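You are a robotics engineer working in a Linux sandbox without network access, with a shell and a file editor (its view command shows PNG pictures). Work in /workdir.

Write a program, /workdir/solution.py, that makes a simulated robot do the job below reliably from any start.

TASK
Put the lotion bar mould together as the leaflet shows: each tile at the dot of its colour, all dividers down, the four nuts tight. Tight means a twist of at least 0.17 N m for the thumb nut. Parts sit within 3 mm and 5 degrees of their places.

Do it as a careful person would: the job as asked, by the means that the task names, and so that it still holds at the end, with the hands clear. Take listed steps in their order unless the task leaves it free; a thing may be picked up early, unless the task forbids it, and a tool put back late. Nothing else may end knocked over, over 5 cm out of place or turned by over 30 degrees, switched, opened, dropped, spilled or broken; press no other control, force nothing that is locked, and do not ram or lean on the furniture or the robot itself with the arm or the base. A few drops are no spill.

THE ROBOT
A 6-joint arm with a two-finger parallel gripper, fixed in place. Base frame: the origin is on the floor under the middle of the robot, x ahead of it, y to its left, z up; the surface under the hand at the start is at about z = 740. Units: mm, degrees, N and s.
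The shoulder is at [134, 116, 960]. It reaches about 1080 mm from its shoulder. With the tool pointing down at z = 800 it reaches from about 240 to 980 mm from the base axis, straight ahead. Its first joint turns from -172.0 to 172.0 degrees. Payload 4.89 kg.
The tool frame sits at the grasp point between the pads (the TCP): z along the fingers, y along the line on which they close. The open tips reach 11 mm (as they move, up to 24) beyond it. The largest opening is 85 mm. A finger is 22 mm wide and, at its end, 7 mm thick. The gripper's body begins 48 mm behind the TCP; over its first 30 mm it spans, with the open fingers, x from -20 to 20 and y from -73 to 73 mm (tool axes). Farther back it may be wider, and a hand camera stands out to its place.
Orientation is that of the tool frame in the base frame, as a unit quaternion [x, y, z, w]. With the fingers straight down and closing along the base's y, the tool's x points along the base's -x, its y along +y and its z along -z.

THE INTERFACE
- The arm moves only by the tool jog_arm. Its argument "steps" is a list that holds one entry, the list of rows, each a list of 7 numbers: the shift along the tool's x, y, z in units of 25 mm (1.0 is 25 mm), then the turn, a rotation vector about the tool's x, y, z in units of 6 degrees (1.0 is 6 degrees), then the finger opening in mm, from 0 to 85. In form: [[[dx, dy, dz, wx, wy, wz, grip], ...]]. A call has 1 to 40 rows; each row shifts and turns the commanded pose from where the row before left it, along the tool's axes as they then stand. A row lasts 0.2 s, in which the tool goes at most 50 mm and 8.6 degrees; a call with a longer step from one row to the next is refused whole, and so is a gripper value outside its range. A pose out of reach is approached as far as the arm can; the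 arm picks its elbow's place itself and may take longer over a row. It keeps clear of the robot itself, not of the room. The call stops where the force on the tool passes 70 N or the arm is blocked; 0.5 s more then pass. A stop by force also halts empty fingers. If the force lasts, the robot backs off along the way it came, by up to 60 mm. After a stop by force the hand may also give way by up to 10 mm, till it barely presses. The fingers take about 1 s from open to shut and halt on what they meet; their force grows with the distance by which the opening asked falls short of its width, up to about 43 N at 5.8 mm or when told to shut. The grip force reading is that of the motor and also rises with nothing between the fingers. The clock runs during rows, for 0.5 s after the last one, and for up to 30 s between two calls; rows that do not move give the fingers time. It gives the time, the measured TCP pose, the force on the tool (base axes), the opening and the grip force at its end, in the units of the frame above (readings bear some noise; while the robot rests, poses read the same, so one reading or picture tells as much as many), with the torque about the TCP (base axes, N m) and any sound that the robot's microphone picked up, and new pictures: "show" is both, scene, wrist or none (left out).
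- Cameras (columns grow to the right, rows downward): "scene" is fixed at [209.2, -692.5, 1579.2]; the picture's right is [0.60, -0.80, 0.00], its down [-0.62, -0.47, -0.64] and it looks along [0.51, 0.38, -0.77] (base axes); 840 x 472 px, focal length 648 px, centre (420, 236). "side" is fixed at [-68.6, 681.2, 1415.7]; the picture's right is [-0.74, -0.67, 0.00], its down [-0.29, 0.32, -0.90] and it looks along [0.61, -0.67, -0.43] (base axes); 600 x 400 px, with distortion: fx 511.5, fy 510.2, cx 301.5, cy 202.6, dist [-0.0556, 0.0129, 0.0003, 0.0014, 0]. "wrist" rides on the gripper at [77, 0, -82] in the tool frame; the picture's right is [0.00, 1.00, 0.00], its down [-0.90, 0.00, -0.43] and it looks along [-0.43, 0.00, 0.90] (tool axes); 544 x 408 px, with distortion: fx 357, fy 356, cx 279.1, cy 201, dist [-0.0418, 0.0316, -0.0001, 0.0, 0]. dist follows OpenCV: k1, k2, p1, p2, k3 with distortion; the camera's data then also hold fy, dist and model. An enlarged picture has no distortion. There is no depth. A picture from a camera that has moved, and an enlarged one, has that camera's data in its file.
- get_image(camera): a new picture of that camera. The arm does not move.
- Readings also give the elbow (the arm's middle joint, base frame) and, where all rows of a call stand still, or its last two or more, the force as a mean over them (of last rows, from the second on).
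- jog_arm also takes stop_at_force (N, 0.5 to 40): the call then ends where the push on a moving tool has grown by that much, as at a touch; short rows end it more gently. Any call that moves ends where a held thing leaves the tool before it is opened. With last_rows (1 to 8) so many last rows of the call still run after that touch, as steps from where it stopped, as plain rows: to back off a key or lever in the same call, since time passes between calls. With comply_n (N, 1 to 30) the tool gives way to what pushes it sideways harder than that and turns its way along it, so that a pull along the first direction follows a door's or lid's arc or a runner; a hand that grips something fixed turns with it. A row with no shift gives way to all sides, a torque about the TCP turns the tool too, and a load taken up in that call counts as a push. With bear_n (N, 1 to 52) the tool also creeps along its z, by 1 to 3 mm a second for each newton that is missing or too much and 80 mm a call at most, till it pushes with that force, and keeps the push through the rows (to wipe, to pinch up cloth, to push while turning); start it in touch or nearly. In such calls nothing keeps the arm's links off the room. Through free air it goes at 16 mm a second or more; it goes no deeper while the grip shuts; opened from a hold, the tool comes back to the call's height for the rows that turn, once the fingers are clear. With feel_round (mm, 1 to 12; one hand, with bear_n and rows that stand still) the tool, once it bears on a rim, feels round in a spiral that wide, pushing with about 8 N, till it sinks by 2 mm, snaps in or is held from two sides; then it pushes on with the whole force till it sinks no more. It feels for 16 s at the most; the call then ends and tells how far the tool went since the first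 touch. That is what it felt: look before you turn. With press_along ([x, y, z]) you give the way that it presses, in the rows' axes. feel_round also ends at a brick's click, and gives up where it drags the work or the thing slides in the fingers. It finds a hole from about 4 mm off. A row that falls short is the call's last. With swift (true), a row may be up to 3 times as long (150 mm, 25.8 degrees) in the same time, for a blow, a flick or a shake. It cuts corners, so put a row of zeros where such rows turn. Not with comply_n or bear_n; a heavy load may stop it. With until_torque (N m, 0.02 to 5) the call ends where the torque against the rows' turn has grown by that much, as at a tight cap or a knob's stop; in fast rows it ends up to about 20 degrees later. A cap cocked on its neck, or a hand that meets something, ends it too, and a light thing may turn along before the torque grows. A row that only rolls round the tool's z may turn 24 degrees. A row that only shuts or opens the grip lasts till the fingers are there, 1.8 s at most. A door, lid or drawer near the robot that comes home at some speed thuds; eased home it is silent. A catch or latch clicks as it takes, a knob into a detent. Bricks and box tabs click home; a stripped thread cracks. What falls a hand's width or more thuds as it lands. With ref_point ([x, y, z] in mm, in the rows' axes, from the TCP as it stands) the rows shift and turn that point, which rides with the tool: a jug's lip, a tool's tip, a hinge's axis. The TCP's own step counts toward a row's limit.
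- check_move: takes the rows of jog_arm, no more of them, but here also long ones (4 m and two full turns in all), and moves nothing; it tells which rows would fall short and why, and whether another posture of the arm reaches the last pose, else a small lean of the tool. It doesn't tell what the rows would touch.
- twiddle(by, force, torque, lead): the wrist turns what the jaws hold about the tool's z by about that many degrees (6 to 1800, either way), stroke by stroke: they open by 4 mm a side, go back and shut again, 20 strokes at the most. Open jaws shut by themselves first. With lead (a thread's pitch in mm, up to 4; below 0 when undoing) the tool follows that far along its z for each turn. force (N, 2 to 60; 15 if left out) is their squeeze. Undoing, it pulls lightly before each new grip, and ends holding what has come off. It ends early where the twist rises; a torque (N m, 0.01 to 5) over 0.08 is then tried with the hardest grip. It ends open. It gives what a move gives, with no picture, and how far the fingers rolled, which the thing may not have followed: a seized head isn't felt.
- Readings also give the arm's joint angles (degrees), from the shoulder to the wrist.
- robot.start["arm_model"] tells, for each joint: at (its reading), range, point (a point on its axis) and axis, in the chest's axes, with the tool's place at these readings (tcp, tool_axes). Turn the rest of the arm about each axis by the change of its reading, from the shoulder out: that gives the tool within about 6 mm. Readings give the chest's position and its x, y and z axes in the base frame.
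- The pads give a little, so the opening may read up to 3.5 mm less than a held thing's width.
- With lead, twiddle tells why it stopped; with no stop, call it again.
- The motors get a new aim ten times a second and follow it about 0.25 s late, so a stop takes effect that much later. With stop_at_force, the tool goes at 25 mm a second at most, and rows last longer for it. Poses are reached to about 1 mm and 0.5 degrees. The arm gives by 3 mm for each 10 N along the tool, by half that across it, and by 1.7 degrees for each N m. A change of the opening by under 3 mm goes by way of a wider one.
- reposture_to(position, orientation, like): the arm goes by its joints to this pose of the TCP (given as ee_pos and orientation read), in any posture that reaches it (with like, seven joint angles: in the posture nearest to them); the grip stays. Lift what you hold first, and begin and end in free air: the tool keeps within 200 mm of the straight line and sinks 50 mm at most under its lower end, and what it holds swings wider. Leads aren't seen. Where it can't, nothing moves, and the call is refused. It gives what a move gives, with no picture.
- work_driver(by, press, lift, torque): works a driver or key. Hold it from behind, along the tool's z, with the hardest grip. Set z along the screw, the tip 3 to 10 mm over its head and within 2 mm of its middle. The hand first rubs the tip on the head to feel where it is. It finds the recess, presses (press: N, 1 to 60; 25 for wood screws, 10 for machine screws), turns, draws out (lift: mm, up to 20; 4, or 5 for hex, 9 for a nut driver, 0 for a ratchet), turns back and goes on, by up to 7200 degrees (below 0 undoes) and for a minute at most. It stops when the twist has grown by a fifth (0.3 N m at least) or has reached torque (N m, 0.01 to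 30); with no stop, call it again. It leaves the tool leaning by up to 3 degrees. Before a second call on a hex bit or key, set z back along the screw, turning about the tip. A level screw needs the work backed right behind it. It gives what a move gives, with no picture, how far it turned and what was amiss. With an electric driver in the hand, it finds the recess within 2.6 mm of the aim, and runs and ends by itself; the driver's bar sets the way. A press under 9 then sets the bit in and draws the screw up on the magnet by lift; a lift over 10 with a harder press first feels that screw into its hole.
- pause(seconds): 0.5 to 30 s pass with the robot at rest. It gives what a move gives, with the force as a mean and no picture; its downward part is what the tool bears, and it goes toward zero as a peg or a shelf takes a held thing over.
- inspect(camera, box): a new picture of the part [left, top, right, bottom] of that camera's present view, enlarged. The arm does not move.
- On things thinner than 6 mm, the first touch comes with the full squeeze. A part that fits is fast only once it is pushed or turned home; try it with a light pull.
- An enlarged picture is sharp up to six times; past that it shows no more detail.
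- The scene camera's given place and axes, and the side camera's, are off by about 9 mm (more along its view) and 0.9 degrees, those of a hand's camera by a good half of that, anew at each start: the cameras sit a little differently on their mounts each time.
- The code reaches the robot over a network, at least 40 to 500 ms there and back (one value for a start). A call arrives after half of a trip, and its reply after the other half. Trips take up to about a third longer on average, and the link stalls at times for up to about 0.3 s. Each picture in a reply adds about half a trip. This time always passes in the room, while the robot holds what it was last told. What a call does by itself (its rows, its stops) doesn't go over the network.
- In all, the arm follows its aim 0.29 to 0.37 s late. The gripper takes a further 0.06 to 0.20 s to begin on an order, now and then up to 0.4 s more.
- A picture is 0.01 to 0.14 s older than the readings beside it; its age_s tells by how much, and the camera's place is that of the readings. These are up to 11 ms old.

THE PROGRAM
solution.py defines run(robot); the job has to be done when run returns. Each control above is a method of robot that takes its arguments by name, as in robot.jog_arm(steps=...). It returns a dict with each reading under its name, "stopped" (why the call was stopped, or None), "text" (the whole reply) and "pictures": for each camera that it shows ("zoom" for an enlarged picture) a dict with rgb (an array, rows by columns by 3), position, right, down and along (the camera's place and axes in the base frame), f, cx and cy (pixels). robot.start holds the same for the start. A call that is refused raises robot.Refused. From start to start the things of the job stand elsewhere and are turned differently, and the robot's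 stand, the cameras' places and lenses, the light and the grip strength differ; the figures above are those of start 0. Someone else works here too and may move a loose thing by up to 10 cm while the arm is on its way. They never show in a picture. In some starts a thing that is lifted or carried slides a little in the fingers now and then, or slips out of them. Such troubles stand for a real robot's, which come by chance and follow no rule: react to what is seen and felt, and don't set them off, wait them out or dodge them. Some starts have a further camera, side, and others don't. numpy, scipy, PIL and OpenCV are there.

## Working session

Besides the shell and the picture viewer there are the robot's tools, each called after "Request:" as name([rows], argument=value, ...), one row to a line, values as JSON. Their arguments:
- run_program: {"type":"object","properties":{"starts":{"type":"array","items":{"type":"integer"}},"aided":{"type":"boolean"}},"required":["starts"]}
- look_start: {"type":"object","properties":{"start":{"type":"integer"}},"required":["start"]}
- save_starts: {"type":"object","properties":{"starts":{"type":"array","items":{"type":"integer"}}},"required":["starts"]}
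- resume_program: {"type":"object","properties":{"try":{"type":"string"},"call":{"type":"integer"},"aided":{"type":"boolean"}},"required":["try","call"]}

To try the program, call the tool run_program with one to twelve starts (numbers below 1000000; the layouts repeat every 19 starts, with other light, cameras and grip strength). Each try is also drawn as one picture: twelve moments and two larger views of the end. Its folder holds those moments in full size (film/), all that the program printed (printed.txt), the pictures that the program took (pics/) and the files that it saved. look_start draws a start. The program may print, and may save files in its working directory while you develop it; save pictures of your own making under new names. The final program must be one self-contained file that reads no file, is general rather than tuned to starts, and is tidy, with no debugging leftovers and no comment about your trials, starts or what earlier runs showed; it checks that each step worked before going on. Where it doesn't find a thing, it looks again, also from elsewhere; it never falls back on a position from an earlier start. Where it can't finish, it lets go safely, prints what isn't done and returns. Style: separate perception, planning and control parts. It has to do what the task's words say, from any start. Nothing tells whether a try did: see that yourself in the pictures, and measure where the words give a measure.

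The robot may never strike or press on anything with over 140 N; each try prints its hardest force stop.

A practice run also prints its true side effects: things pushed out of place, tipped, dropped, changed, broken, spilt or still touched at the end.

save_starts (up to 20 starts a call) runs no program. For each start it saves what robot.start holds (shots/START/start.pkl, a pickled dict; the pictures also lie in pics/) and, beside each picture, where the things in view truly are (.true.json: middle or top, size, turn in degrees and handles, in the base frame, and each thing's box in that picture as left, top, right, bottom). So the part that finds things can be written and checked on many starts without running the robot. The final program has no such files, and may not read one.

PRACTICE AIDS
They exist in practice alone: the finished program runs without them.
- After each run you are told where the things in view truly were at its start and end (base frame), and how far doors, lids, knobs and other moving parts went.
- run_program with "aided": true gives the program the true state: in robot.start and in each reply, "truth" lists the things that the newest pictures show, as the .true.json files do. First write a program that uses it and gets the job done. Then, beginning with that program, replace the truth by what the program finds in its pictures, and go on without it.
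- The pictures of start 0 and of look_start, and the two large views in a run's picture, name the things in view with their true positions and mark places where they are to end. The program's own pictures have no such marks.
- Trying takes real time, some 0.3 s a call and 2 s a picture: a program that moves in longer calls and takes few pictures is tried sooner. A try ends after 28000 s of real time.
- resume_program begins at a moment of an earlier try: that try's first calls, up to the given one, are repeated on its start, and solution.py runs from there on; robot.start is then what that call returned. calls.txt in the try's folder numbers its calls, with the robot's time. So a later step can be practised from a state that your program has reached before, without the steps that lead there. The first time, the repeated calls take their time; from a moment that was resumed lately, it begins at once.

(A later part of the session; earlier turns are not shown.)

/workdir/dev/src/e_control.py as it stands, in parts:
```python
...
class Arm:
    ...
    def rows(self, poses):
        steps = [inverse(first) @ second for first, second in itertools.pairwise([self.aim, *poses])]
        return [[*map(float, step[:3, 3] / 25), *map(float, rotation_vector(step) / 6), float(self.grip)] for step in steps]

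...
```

View /workdir/runs/014_start39/film.png

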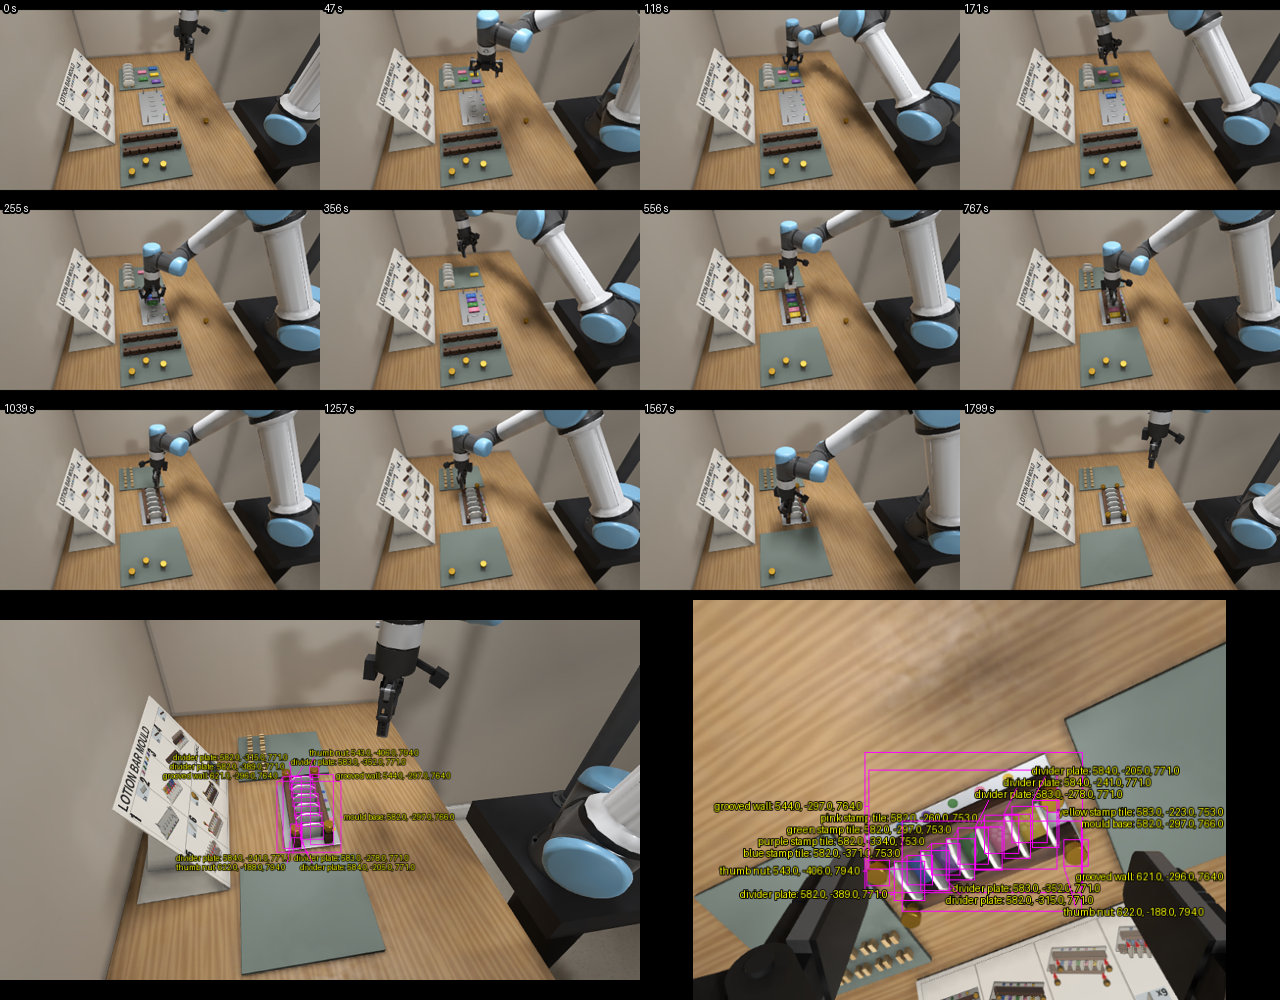

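```bash
cd /workdir/runs/014_start39; grep -v -E "^    (jog|p[0-9])|stamp|review False|^found" log.txt | cut -c1-170 | head -150
```

```text
calibrated 7 [ 582.61 -298.61  748.26] 0.05 0.073 ['blue', 'purple', 'green', 'pink', 'yellow']
== blue tile 0
  review True blue [ 532.7 -653.7  754.2] ('tile', array([ 533.2, -653.8,  754.2]), array([0., 0.])) 0.91
  pick [ 533.2 -653.8  754.2] w 54.0 72.0 [ 0.   0.  18.1] lean 0 to [ 583. -373.  753.]
  before [-0.01 -0.16 -0.02] [0.   0.   0.14] 0.95
  in hand firm [ 0.17  0.22 -0.03] [ 0.03 -0.13 -0.04] 0.91
  in hand slid [ 0.74 -0.02 -1.05] [ 0.08  1.91 -0.1 ] 0.94
  track 3 [ 0.44 -0.39] 0 [0.03 0.18]
  left -0.46 [-0.47  0.08]
  track 6 [-0.42  0.43] 0 [0.12 0.07]
  check blue tile [-0.41  0.01  0.15] [0.17 0.19 0.19] 0.96
== purple tile 0
  review True purple [ 532.8 -504.   754.2] ('tile', array([ 533.4, -504. ,  754.2]), array([0., 0.])) 0.88
  pick [ 533.4 -504.   754.2] w 54.0 72.0 [ 0.   0.  18.1] lean 0 to [ 583. -336.  753.]
  before [-0.33  0.08 -0.  ] [-0.    0.   -0.07] 0.94
  in hand firm [ 0.18  0.2  -0.04] [ 0.02 -0.14 -0.03] 0.92
  in hand slid [-0.02  0.31  0.23] [-0.01 -0.79  0.01] 0.96
  track 3 [ 0.44 -0.27] 0 [0.07 0.2 ]
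  left -0.0 [-0.74  0.25]
  track 8 [-0.43  0.29] -0.03 [0.11 0.28]
  check purple tile [-0.05 -0.46 -0.03] [-0.04  0.03 -0.22] 0.96
== green tile 0
  review True green [ 607.9 -538.6  754.2] ('tile', array([ 607.4, -538.3,  754.2]), array([0., 0.])) 0.92
  pick [ 607.4 -538.3  754.2] w 54.0 72.0 [ 0.   0.  18.1] lean 0 to [ 583. -299.  753.]
  before [ 0.5  -0.65 -0.01] [-0.   0.   0.2] 0.93
  in hand firm [-0.3   0.13 -0.04] [-0.05 -0.09  0.07] 0.9
  in hand slid [-0.63  0.25  0.38] [-0.09 -0.72  0.15] 0.95
  track 2 [ 0.6  -0.45] 0 [0.02 0.04]
  left -0.16 [ 0.27 -0.52]
  track 10 [-0.72  0.58] -0.05 [0.24 0.33]
  check green tile [-0.07 -0.52  0.19] [-0.26  0.12  0.05] 0.92
== pink tile 0
  review True pink [ 607.9 -618.7  754.2] ('tile', array([ 607.6, -618.6,  754.2]), array([0., 0.])) 0.72
  pick [ 607.6 -618.6  754.2] w 54.0 72.0 [ 0.   0.  18.1] lean 0 to [ 582. -261.  753.]
  before [ 0.64 -0.34  0.  ] [-0.    0.    0.06] 0.97
  in hand firm [-0.06  0.33 -0.15] [ 0.   -0.21 -0.  ] 0.88
  in hand slid [ 0.   0.3 -0.3] [ 0.04 -1.3  -0.04] 0.96
  track 2 [ 0.74 -0.59] 0 [0.02 0.05]
  left -0.13 [-0.55  0.01]
  track 10 [-0.5   0.41] -0.04 [0.22 0.47]
  check pink tile [-0.36  0.46  0.01] [ 0.1  -0.06  0.17] 0.94
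== yellow tile 0
  review True yellow [ 532.8 -578.6  754.2] ('tile', array([ 533. , -578.7,  754.2]), array([0., 0.])) 0.99
  pick [ 533.  -578.7  754.2] w 54.0 72.0 [ 0.   0.  18.1] lean 0 to [ 583. -225.  753.]
  before [-0.07 -0.17 -0.  ] [-0.    0.   -0.07] 0.96
  in hand firm [-0.25  0.31 -0.12] [-0.02 -0.17  0.03] 0.92
  in hand slid [-0.28  0.29 -0.17] [-0.07 -0.9   0.1 ] 0.95
  left 1.82 [ 1.03 -0.23]
  track 10 [-0.01  0.06] -0.05 [0.27 0.32]
  check yellow tile [0.12 0.23 0.23] [-0.11 -0.01  0.01] 0.95
== far wall 0
  review True brown [623.  -92.9 765.3] ('wall', array([622.6, -92.7, 765.3]), array([0., 0.])) 0.84
  pick [622.6 -92.7 765.3] w 20.0 38.0 [-0.   0.  24.9] lean 0 to [ 621. -299.  765.]
  before [0.21 0.11 0.03] [-0.   -0.01  0.12] 0.93
  in hand firm [0.24 0.33 0.13] [-0.04 -0.    0.1 ] 0.92
  in hand slid [0.09 0.35 0.42] [-0.05 -0.22  0.16] 0.94
  track 4 [-0.34 -0.01] -0.04 [0.08 0.02]
  left 26.3 [-1.3  -0.85]
  track 10 [ 0.16 -0.17] -0.07 [0.26 0.61]
  check far wall [ 0.41 -0.8  -0.1 ] [ 0.03 -0.3   0.13] 0.9
== near wall 0
  review True brown [623.  -28.  765.3] ('wall', array([622.5, -28. , 765.3]), array([0., 0.])) 0.85
  pick [622.5 -28.  765.3] w 20.0 38.0 [-0.   0.  24.9] lean 0 to [ 545. -299.  765.]
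  before [0.61 0.58 0.04] [-0.   -0.01  0.05] 0.89
  in hand firm [-0.02  0.43 -0.12] [0.02 0.09 0.12] 0.92
  in hand slid [ 0.15  0.37 -0.47] [-0.    0.34  0.12] 0.93
  track 3 [ 0.46 -0.15] 0 [0.01 0.06]
  left -0.13 [-0.06 -0.78]
  track 9 [-0.44  0.26] -0.1 [0.65 0.12]
  check near wall [-0.21 -0.16 -0.07] [ 0.03 -0.55 -0.  ] 0.87
== divider 1 0
  review True white [ 697.7 -483.6  772.2] ('divider', array([ 697.7, -483.4,  772.2]), array([0., 0.])) 0.83
  pick [ 697.7 -483.4  772.2] w 5.0 23.0 [-0.   0.  30.9] lean 0 to [ 583. -392.  771.]
  before [0.36 0.26 0.01] [-0.01 -0.   -0.24] 0.9
  in hand firm [ 0.27  0.46 -0.06] [ 0.04 -0.04  0.08] 0.86
  in hand slid [ 1.   0.3 -1.7] [0.01 0.   0.07] 0.84
  track 3 [0.03 0.19] 0 [0.09 0.03]
  wall [0.16 0.21 0.  ] [-0.  0.  0.] 0.88
  wall [-0.18  0.21  0.  ] [-0.  0. -0.] 0.84
  left 0.32 [-0.08 -0.38]
  track 2 [-0.11 -0.01] 0 [0.05 0.02]
  check divider 1 [ 0.42 -1.07  0.16] [ 0.09 -0.23 -0.23] 0.92
== divider 2 0
  review True white [ 697.8 -521.6  772.2] ('divider', array([ 697.8, -521.7,  772.2]), array([0., 0.])) 0.81
  pick [ 697.8 -521.7  772.2] w 5.0 23.0 [-0.   0.  30.9] lean 0 to [ 583. -354.  771.]
  before [0.04 0.28 0.01] [-0.01 -0.    0.13] 0.88
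  in hand firm [-0.34  0.44 -0.13] [0.06 0.   0.09] 0.79
  in hand slid [ 0.46  0.3  -0.97] [ 0.1  -0.22  0.08] 0.81
  track 4 [ 0.09 -0.18] -0.05 [0.11 0.2 ]
  wall [-0.11 -0.03 -0.  ] [-0.   -0.    0.01] 0.84
  wall [-0.13 -0.29 -0.  ] [ 0.    0.   -0.02] 0.82
  left -0.22 [ 1.4  -0.25]
  track 3 [0.   0.29] 0 [0.1  0.06]
  check divider 2 [ 1.45 -1.4  -0.27] [ 0.17 -0.19  0.03] 0.9
  track 5 [ 0.29 -0.25] -0.07 [0.17 0.15]
  check divider 2 [ 0.53 -1.05  0.48] [ 0.04  0.07 -0.03] 0.92
== divider 3 0
  review True white [ 697.7 -559.8  772.2] ('divider', array([ 697.8, -559.9,  772.2]), array([0., 0.])) 0.82
  pick [ 697.8 -559.9  772.2] w 5.0 23.0 [-0.   0.  30.9] lean 0 to [ 583. -318.  771.]
  before [0.06 0.44 0.  ] [-0.01 -0.    0.05] 0.91
  in hand firm [-0.01  0.36 -0.06] [0.06 0.01 0.06] 0.81
  in hand slid [ 2.39  0.15 -1.23] [0.02 5.09 0.05] 0.74
  track 5 [-0.08  0.  ] -0.06 [0.14 0.32]
  wall [ 0.16 -0.08 -0.  ] [-0.    0.    0.08] 0.85
  wall [ 0.   -0.25  0.  ] [-0.    0.   -0.05] 0.78
  left -0.07 [-0.61  1.45]
  track 4 [-0.03  0.2 ] -0.06 [0.12 0.06]
  check divider 3 [-0.02  0.73 -0.24] [-0.3  -0.19  0.15] 0.93
== divider 4 0
  review True white [ 697.6 -597.9  772.2] ('divider', array([ 697.9, -597.6,  772.2]), array([0., 0.])) 0.81
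  pick [ 697.9 -597.6  772.2] w 5.0 23.0 [-0.   0.  30.9] lean 0 to [ 583. -280.  771.]
  before [0.2  0.04 0.01] [-0.   -0.    0.09] 0.92
  in hand firm [ 0.43  0.36 -0.04] [ 0.07 -0.05  0.07] 0.86
  in hand slid [ 0.73  0.3  -0.43] [0.12 0.15 0.09] 0.86
  track 5 [-0.1  -0.22] -0.03 [0.09 0.06]
  wall [0.08 0.89 0.  ] [ 0.    0.   -0.04] 0.74
  wall [-0.05  0.01  0.  ] [0.   0.   0.05] 0.64
  left -0.05 [ 1.44 -0.02]
  track 5 [ 0.12 -0.05] -0.08 [0.18 0.12]
  check divider 4 [0.92 0.05 0.48] [ 0.   -0.16  0.79] 0.92
== divider 5 0
  review True white [ 697.8 -635.6  772.2] ('divider', array([ 697.8, -635.7,  772.2]), array([0., 0.])) 0.82
  pick [ 697.8 -635.7  772.2] w 5.0 23.0 [-0.   0.  30.9] lean 0 to [ 583. -243.  771.]
  before [0.29 0.22 0.01] [-0.01 -0.    0.07] 0.9
  in hand firm [-0.23  0.37 -0.12] [ 0.05 -0.05  0.07] 0.85
  in hand slid [ 0.25  0.28 -1.  ] [0.08 0.14 0.07] 0.85
  track 5 [-0.28  0.18] -0.05 [0.13 0.07]
  wall [ 0.27 -0.12  0.  ] [ 0.    0.   -0.09] 0.82
  wall [ 0.05 -0.2  -0.  ] [-0.    0.   -0.04] 0.78
  left 32.9 [-0.65 -0.96]
  track 5 [-0.12  0.79] -0.08 [0.19 0.11]
  check divider 5 [ 1.93  0.73 -0.38] [ 0.2  -0.41  0.14] 0.9
  track 5 [-0.13 -0.26] -0.07 [0.17 0.12]
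  check divider 5 [1.09 0.97 0.3 ] [-0.14 -0.14  0.27] 0.74
== divider 6 0
  review True white [ 697.8 -673.7  772.2] ('divider', array([ 697.7, -673.4,  772.2]), array([0., 0.])) 0.83
  pick [ 697.7 -673.4  772.2] w 5.0 23.0 [-8.2  0.  30.4] lean 15 to [ 582. -206.  771.]
  before [0.36 0.22 0.01] [-0.    0.    0.18] 0.7
  in hand firm [ 0.21  0.38 -0.03] [0.07 0.02 0.08] 0.73
  in hand slid [ 1.18  0.2  -1.98] [0.07 0.34 0.07] 0.78
  track 3 [0.02 0.18] 0 [0.03 0.04]
  wall [0.09 0.23 0.  ] [ 0.    0.   -0.01] 0.85
  wall [-0.05  0.02  0.  ] [-0.    0.    0.04] 0.67
  left 1.19 [-0.18 -0.36]
  track 5 [ 0.12 -0.23] -0.06 [0.15 0.21]
  check divider 6 [ 1.47 -0.26  0.24] [-0.24  0.13  0.91] 0.85
== nut 1 0
  review True yellow [ 345.2 -144.4  752.7] ('nut', array([ 345.1, -143.9,  752.7]), array([0., 0.])) 0.67
  pick [ 345.1 -143.9  752.7] w 25.0 43.0 [-0.   0.  26.7] lean 0 to [ 544. -407.  800.]
  before [ 0.45 -0.28  0.01] [-0.    0.    0.05] 0.79
```

```bash
cd /workdir/runs/014_start39; grep -v -E "^    (jog|p[0-9])|stamp|review False|^found" log.txt | cut -c1-230 | tail -n +151; stat -c '%y %n' p001.png p014.png p050.png p100.png log.txt film.png; ls p*.png | wc -l; for d in ../006_start*; do stat -c '%y %n' $d/o0.png $d/film.png; done | head -12; python3 - <<'E'
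import collections
L=[l.split() for l in open('calls.txt') if l[0].isdigit()]
t=0; d=collections.Counter(); n=collections.Counter()
for l in L:
    d[l[3]]+=float(l[1])-t; n[l[3]]+=1; t=float(l[1])
print(d,n)
E
```

```text
  in hand firm [-0.18  0.39 -0.1 ] [ 0.01 -0.05 -0.  ] 0.82
  in hand slid [ 0.15  0.36 -0.68] [ 0.03 -0.22 -0.  ] 0.82
  track 2 [ 0.5  -0.38] 0 [0.02 0.05]
  left 4.08 [ 0.3  -1.17]
    twiddle [ 542.6 -407.4  824.4] w 35.6 t 1038.5 ['fingers rolled: 1010.0', 'strokes: 7']
    twiddle [ 543.1 -407.2  821.7] w 36.9 t 1103.2 ['fingers rolled: 900.0', 'strokes: 6']
    twiddle [ 542.9 -407.3  823. ] w 35.3 t 1139.6 ['fingers rolled: 256.0', 'strokes: 4', 'stopped: the twist at the wrist rose to the torque asked for']
  track 5 [-1.05  0.52] 0 [0.34 0.53]
  check nut 1 [ 0.06  0.08 -0.01] [ 0.03  0.01 -0.01] 0.74
== nut 2 0
  review True yellow [656.4  26.2 761.7] ('nut', array([656.8,  26.4, 761.7]), array([0., 0.])) 0.71
  pick [656.8  26.4 761.7] w 25.0 43.0 [-0.   0.  26.7] lean 0 to [ 621. -407.  800.]
  before [0.1  0.06 0.01] [-0.   -0.   -0.03] 0.71
  in hand firm [ 0.16  0.43 -0.05] [ 0.05 -0.04  0.  ] 0.8
  in hand slid [ 0.41  0.39 -0.44] [ 0.14 -0.11  0.  ] 0.81
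  left -0.11 [ 0.58 -0.41]
    twiddle [ 621.4 -407.5  825.2] w 36.3 t 1256.9 ['fingers rolled: 1010.0', 'strokes: 7']
    twiddle [ 621.3 -407.   821.8] w 35.8 t 1319.1 ['fingers rolled: 900.0', 'strokes: 6']
    twiddle [ 620.8 -407.   823.4] w 35.1 t 1355.5 ['fingers rolled: 256.0', 'strokes: 4', 'stopped: the twist at the wrist rose to the torque asked for']
  check nut 2 [-0.   -0.19  0.59] [ 0.22 -0.36  0.08] 0.73
== nut 3 0
  review True yellow [592.9  51.4 761.7] ('nut', array([592.6,  51.5, 761.7]), array([0., 0.])) 0.69
  pick [592.6  51.5 761.7] w 25.0 43.0 [-0.   0.  26.7] lean 0 to [ 621. -189.  800.]
  before [ 0.17 -0.19  0.01] [ 0.   -0.    0.03] 0.79
  in hand firm [0.11 0.45 0.05] [0.05 0.06 0.  ] 0.87
  in hand slid [-0.02  0.47  0.3 ] [0.12 0.26 0.  ] 0.87
  left -0.41 [0.2  0.01]
    twiddle [ 620.3 -189.2  824.8] w 35.5 t 1470.5 ['fingers rolled: 1080.0', 'strokes: 7']
    twiddle [ 621.3 -189.2  821.8] w 36.4 t 1532.6 ['fingers rolled: 900.0', 'strokes: 6']
    twiddle [ 621.3 -189.3  823.1] w 35.3 t 1567.4 ['fingers rolled: 182.0', 'strokes: 4', 'stopped: the twist at the wrist rose to the torque asked for']
  check nut 3 [ 0.6  -0.05 -0.01] [0.34 0.16 0.  ] 0.72
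== nut 4 0
  review True yellow [712.8  61.4 761.7] ('nut', array([712.5,  61.4, 761.7]), array([0., 0.])) 0.7
  pick [712.5  61.4 761.7] w 25.0 43.0 [-0.   0.  26.7] lean 0 to [ 543. -189.  800.]
  before [0.3  0.18 0.02] [-0.   -0.   -0.07] 0.72
  in hand firm [-0.07  0.53 -0.04] [ 0.05 -0.06  0.  ] 0.77
  in hand slid [ 0.08  0.4  -0.44] [ 0.15 -0.59  0.  ] 0.77
  track 4 [0.16 0.39] -0.07 [0.13 0.09]
  left -0.1 [0.25 0.53]
    twiddle [ 543.1 -188.2  823.7] w 35.6 t 1681.7 ['fingers rolled: 1090.0', 'strokes: 7']
    twiddle [ 543.3 -188.4  820.8] w 36.7 t 1743.9 ['fingers rolled: 900.0', 'strokes: 6']
    twiddle [ 543.4 -188.2  823. ] w 35.4 t 1780.4 ['fingers rolled: 308.0', 'strokes: 4', 'stopped: the twist at the wrist rose to the torque asked for']
  track 10 [-0.13 -0.05] -0.23 [0.66 0.54]
  check nut 4 [0.45 0.28 0.62] [ 0.23 -0.37  0.07] 0.71
wall time 2528 cpu 134
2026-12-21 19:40:28.871774979 +0000 p001.png
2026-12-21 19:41:30.995777120 +0000 p014.png
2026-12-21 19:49:35.407793815 +0000 p050.png
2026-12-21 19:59:53.331815111 +0000 p100.png
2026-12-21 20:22:32.883861967 +0000 log.txt
1970-01-01 00:00:00.000000000 +0000 film.png
120
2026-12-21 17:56:57.210670400 +0000 ../006_start19/o0.png
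1970-01-01 00:00:00.000000000 +0000 ../006_start19/film.png
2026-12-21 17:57:26.174671398 +0000 ../006_start20/o0.png
1970-01-01 00:00:00.000000000 +0000 ../006_start20/film.png
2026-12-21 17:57:28.202671468 +0000 ../006_start21/o0.png
1970-01-01 00:00:00.000000000 +0000 ../006_start21/film.png
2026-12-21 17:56:55.546670343 +0000 ../006_start22/o0.png
1970-01-01 00:00:00.000000000 +0000 ../006_start22/film.png
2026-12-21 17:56:23.794669248 +0000 ../006_start23/o0.png
1970-01-01 00:00:00.000000000 +0000 ../006_start23/film.png
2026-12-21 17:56:24.290669266 +0000 ../006_start24/o0.png
1970-01-01 00:00:00.000000000 +0000 ../006_start24/film.png
Counter({'jog_arm': 1001.5000000000006, 'twiddle': 639.3999999999999, 'check_move': 141.10000000000042, 'inspect': 16.599999999999113}) Counter({'jog_arm': 337, 'check_move': 121, 'inspect': 120, 'twiddle': 12})
```

```bash
cd /workdir/runs/014_start39; awk '/== purple tile/,/== green tile/' log.txt | cut -c1-200;  awk '/== far wall/,/== near wall/' log.txt | grep -A8 "track 4" | cut -c1-260; awk '/== divider 5/,/== divider 6/' log.txt | grep -B4 -A5 "left" | cut -c1-260
```

```text
== purple tile 0
    jog 15 [ 477.2 -451.4  877.8] err [1.  0.9 0.8] 0.3 F [0.8, 0.3, 0.0] w 85.3 t 160.9   
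    p021 bias [ 0.22 -1.36 -0.24]
    jog 15 [ 557.  -526.9  895.7] err [ 2.6  1.4 -0.7] 0.1 F [-0.6, -0.3, 0.0] w 85.3 t 165.1   
    p022 bias [-0.13 -0.92 -0.5 ]
  stamp 0.53
  stamp 0.53
  review False yellow [ 533.  -578.8  754.2] ('tile', array([ 533. , -578.7,  754.2]), array([0., 0.])) 0.96
  stamp 0.76
  stamp 0.76
  review False green [ 607.5 -538.9  754.2] ('tile', array([ 607.9, -538.6,  754.2]), array([0., 0.])) 0.94
  stamp 0.53
  stamp 0.53
  review True purple [ 532.8 -504.   754.2] ('tile', array([ 533.4, -504. ,  754.2]), array([0., 0.])) 0.88
found white [ 538. -855.  765.] ('divider', array([ 497., -894.,  763.])) 0.17
  pick [ 533.4 -504.   754.2] w 54.0 72.0 [ 0.   0.  18.1] lean 0 to [ 583. -336.  753.]
    jog 15 [ 533.4 -504.   822.3] err [-1.8 -1.1  0.6] 0.3 F [-0.1, 0.5, 0.4] w 72.1 t 174.5   
    p023 bias [-0.11 -0.9  -0.4 ]
  before [-0.33  0.08 -0.  ] [-0.    0.   -0.07] 0.94
    jog 4 [ 533.  -503.9  807.3] err [ 0.1  0.6 -0.9] 0.3 F [0.0, -0.2, 0.2] w 72.1 t 176.3 {'stop_at_force': 8}  
    jog 9 [ 533.  -503.9  772.3] err [ 1.9  1.7 -0.1] 0.3 F [0.4, 0.4, -1.3] w 72.1 t 178.8 {'stop_at_force': 8}  
    jog 3 [ 533.4 -503.6  772.3] err [ 1.5  1.5 -0.1] 0.2 F [0.7, -0.2, -0.7] w 54.0 t 180.7   
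    jog 4 [ 533.7 -503.3  788.2] err [ 0.3  0.7 -0.3] 0.2 F [-0.2, -0.5, -0.8] w 54.0 t 182.2 {'stop_at_force': 30}  
    jog 40 [ 582.7 -333.8  788.5] err [ 1.3  0.7 -0.1] 0.2 F [1.2, -0.5, -0.2] w 54.0 t 191.3   
    jog 2 [ 582.7 -333.8  788.5] err [ 1.3  0.6 -0.1] 0.2 F [-0.1, 0.4, -0.9] w 54.0 t 192.4   
    p024 bias [-0.34 -0.92 -0.18]
  in hand firm [ 0.18  0.2  -0.04] [ 0.02 -0.14 -0.03] 0.92
  in hand slid [-0.02  0.31  0.23] [-0.01 -0.79  0.01] 0.96
  track 3 [ 0.44 -0.27] 0 [0.07 0.2 ]
    jog 5 [ 582.9 -334.3  779.4] err [ 2.2  0.1 -0.6] 0.2 F [0.2, -0.8, -0.9] w 54.0 t 194.7   
    jog 6 [ 582.9 -334.3  779.4] err [-0.8 -1.   0.6] 0.5 F [0.2, 0.3, -0.2] w 54.0 t 196.7   
    jog 6 [ 582.9 -334.3  779.4] err [-0.3  0.3 -0. ] 0.2 F [0.6, 0.3, -0.3] w 54.0 t 198.6   
    jog 6 [ 582.9 -334.3  779.4] err [-0.3  0.4 -0.8] 0.2 F [0.3, -0.4, -0.1] w 54.0 t 200.5   
    jog 9 [ 582.6 -333.8  766.4] err [-0.4 -0.2  5. ] 0.0 F [0.1, -0.5, 0.8] w 54.0 t 202.9 {'stop_at_force': 6} stopped in row 9: the force on the tool changed by as much as was asked; the commanded 
  left -0.0 [-0.74  0.25]
    jog 3 [ 582.2 -334.   771.4] err [ 0.  -1.1  0.1] 0.5 F [-0.3, 0.2, -0.5] w 66.3 t 204.6   
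    jog 6 [ 582.2 -334.2  796.4] err [-0.3  0.4 -0.3] 0.4 F [-0.3, -0.5, -0.2] w 66.3 t 206.5 {'stop_at_force': 20}  
    jog 3 [ 582.1 -334.2  821.4] err [-0.4 -0.4  0.2] 0.3 F [0.6, 0.1, -0.6] w 66.3 t 207.8   
    jog 19 [ 516.8 -297.7  877.1] err [ 0.6  0.  -0.1] 0.3 F [0.6, 0.1, -0.1] w 85.2 t 212.6   
    p025 bias [-0.14 -0.96 -0.08]
    jog 15 [ 612.  -352.5  895. ] err [-0.5  0.4 -0.8] 0.3 F [0.7, -0.8, -0.2] w 85.2 t 216.8   
    p026 bias [-0.13 -0.86 -0.59]
  track 8 [-0.43  0.29] -0.03 [0.11 0.28]
  check purple tile [-0.05 -0.46 -0.03] [-0.04  0.03 -0.22] 0.96
== green tile 0
  track 4 [-0.34 -0.01] -0.04 [0.08 0.02]
    jog 5 [ 620.7 -300.1  835.5] err [ 0.2 -0.9 -0.3] 0.3 F [0.0, -0.4, -0.2] w 19.9 t 436.4   
    jog 6 [ 620.7 -300.1  835.5] err [ 0.5  0.2 -0.3] 0.3 F [0.5, -0.3, -1.2] w 19.9 t 438.4   
    jog 6 [ 620.7 -300.1  835.5] err [0.3 0.3 0. ] 0.3 F [0.2, -0.4, -0.9] w 19.9 t 440.3   
    jog 6 [ 620.7 -300.1  835.5] err [-1.7 -0.4  0.6] 0.5 F [0.7, 0.6, -0.6] w 19.9 t 442.2   
    jog 36 [ 619.  -300.4  783.5] err [ 0.4 -0.5 31.3] 0.3 F [0.2, -2.7, -0.5] w 19.9 t 446.2 {'stop_at_force': 6} stopped in row 17: the force on the tool changed by as much as was asked; the commanded pose now lies on the r 
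  left 26.3 [-1.3  -0.85]
    jog 10 [ 619.4 -300.9  814.8] err [  1.2   1.2 -26. ] 3.6 F [-0.4, 0.0, 1.2] w 19.9 t 450.7 {'bear_n': 8, 'press_along': [0.00847426307173058, 0.008486249299554811, 0.9999280826330545], 'feel_round': 3} stopped in row 10: it sank and bears again, or is hel
    jog 3 [ 620.6 -299.7  788.8] err [0. 0. 0.] 0.1 F [1.6, 0.7, 0.3] w 32.0 t 452.4   
    jog 6 [ 581.7 -243.7  838.3] err [ 0.7 -0.6  0.7] 0.4 F [0.4, 0.5, 0.0] w 4.8 t 818.6   
    jog 5 [ 581.7 -243.7  838.3] err [1.1 0.7 1.2] 0.3 F [-0.9, 0.1, -0.3] w 4.8 t 820.4   
    jog 5 [ 581.7 -243.7  838.3] err [-0.6 -1.6 -0.9] 0.3 F [0.0, -0.3, -0.3] w 4.8 t 822.1   
    jog 27 [ 581.  -245.2  797.8] err [ 0.   0.6 37.9] 0.3 F [-0.4, 0.6, 0.3] w 4.8 t 823.7 {'stop_at_force': 6} stopped in row 5: the force on the tool changed by as much as was asked; the commanded pose now lies on the ro 
  left 32.9 [-0.65 -0.96]
    jog 10 [ 581.  -244.6  835.7] err [  1.9   3.  -33.2] 0.9 F [1.0, -1.0, 7.0] w 4.8 t 843.4 {'bear_n': 8, 'press_along': [-0.0040536189598177775, 0.005963439436692953, 0.9999740024437705], 'feel_round': 3}  ['the tool went since the first touch: [1.0, 2.3, 
    jog 3 [ 582.9 -241.6  802.5] err [0.  0.  0.1] 0.1 F [-0.7, 0.7, -0.5] w 16.9 t 845.5   
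    jog 6 [ 583.  -241.7  827.5] err [-0.8 -0.7 -2.4] 0.1 F [0.3, -0.2, -0.2] w 16.9 t 847.5 {'stop_at_force': 20}  
    jog 3 [ 583.  -241.9  852.1] err [ 0.9  0.1 -0.1] 0.4 F [-0.2, 1.2, 0.0] w 16.9 t 848.8   
    jog 13 [ 505.9 -211.   900.5] err [ 0.8  2.6 -0.9] 0.3 F [-0.3, 0.6, 0.1] w 85.1 t 852.4   
```

```bash
cd /workdir/runs; for d in 006_start* 007_start*; do echo $(stat -c '%y' $d/o0.png | cut -c12-19) $(stat -c '%y' $d/v5.png | cut -c12-19) $d; done | sort; nproc; cd 014_start39; python3 - <<'E'
import re,os,numpy as np
t=0; rows=[]
for l in open('log.txt'):
    m=re.search(r' t ([0-9.]+)',l)
    if m: t=float(m.group(1))
    m=re.match(r'    (p\d+)',l)
    if m: rows.append((t,os.path.getmtime(m.group(1)+'.png'),m.group(1)))
for a,b in zip(rows[::7],rows[7::7]): print(a[2],round(a[0]),'sim %.0f wall %.0f'%(b[0]-a[0],b[1]-a[1]))
E
```

```text
17:56:22 17:57:19 006_start27
17:56:23 17:57:21 006_start23
17:56:24 17:57:15 006_start24
17:56:24 17:57:19 006_start25
17:56:54 17:57:52 006_start28
17:56:55 17:57:46 006_start22
17:56:56 17:57:47 006_start26
17:56:57 17:57:52 006_start19
17:57:26 17:58:11 006_start20
17:57:28 17:58:15 006_start21
17:59:35 18:00:27 007_start32
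17:59:36 18:00:24 007_start36
17:59:36 18:00:30 007_start29
17:59:36 18:00:32 007_start31
18:00:06 18:00:57 007_start30
18:00:06 18:00:59 007_start37
18:00:08 18:01:05 007_start33
18:00:08 18:01:07 007_start35
18:00:38 18:01:30 007_start34
2
p001 4 sim 34 wall 35
p008 38 sim 60 wall 76
p015 98 sim 67 wall 82
p022 165 sim 76 wall 91
p029 241 sim 82 wall 97
p036 322 sim 79 wall 87
p043 401 sim 64 wall 77
p050 466 sim 66 wall 85
p057 532 sim 65 wall 66
p064 597 sim 63 wall 80
p071 660 sim 67 wall 89
p078 728 sim 70 wall 86
p085 798 sim 78 wall 101
p092 876 sim 69 wall 94
p099 945 sim 238 wall 383
p106 1183 sim 391 wall 622
p113 1574 sim 220 wall 367
```

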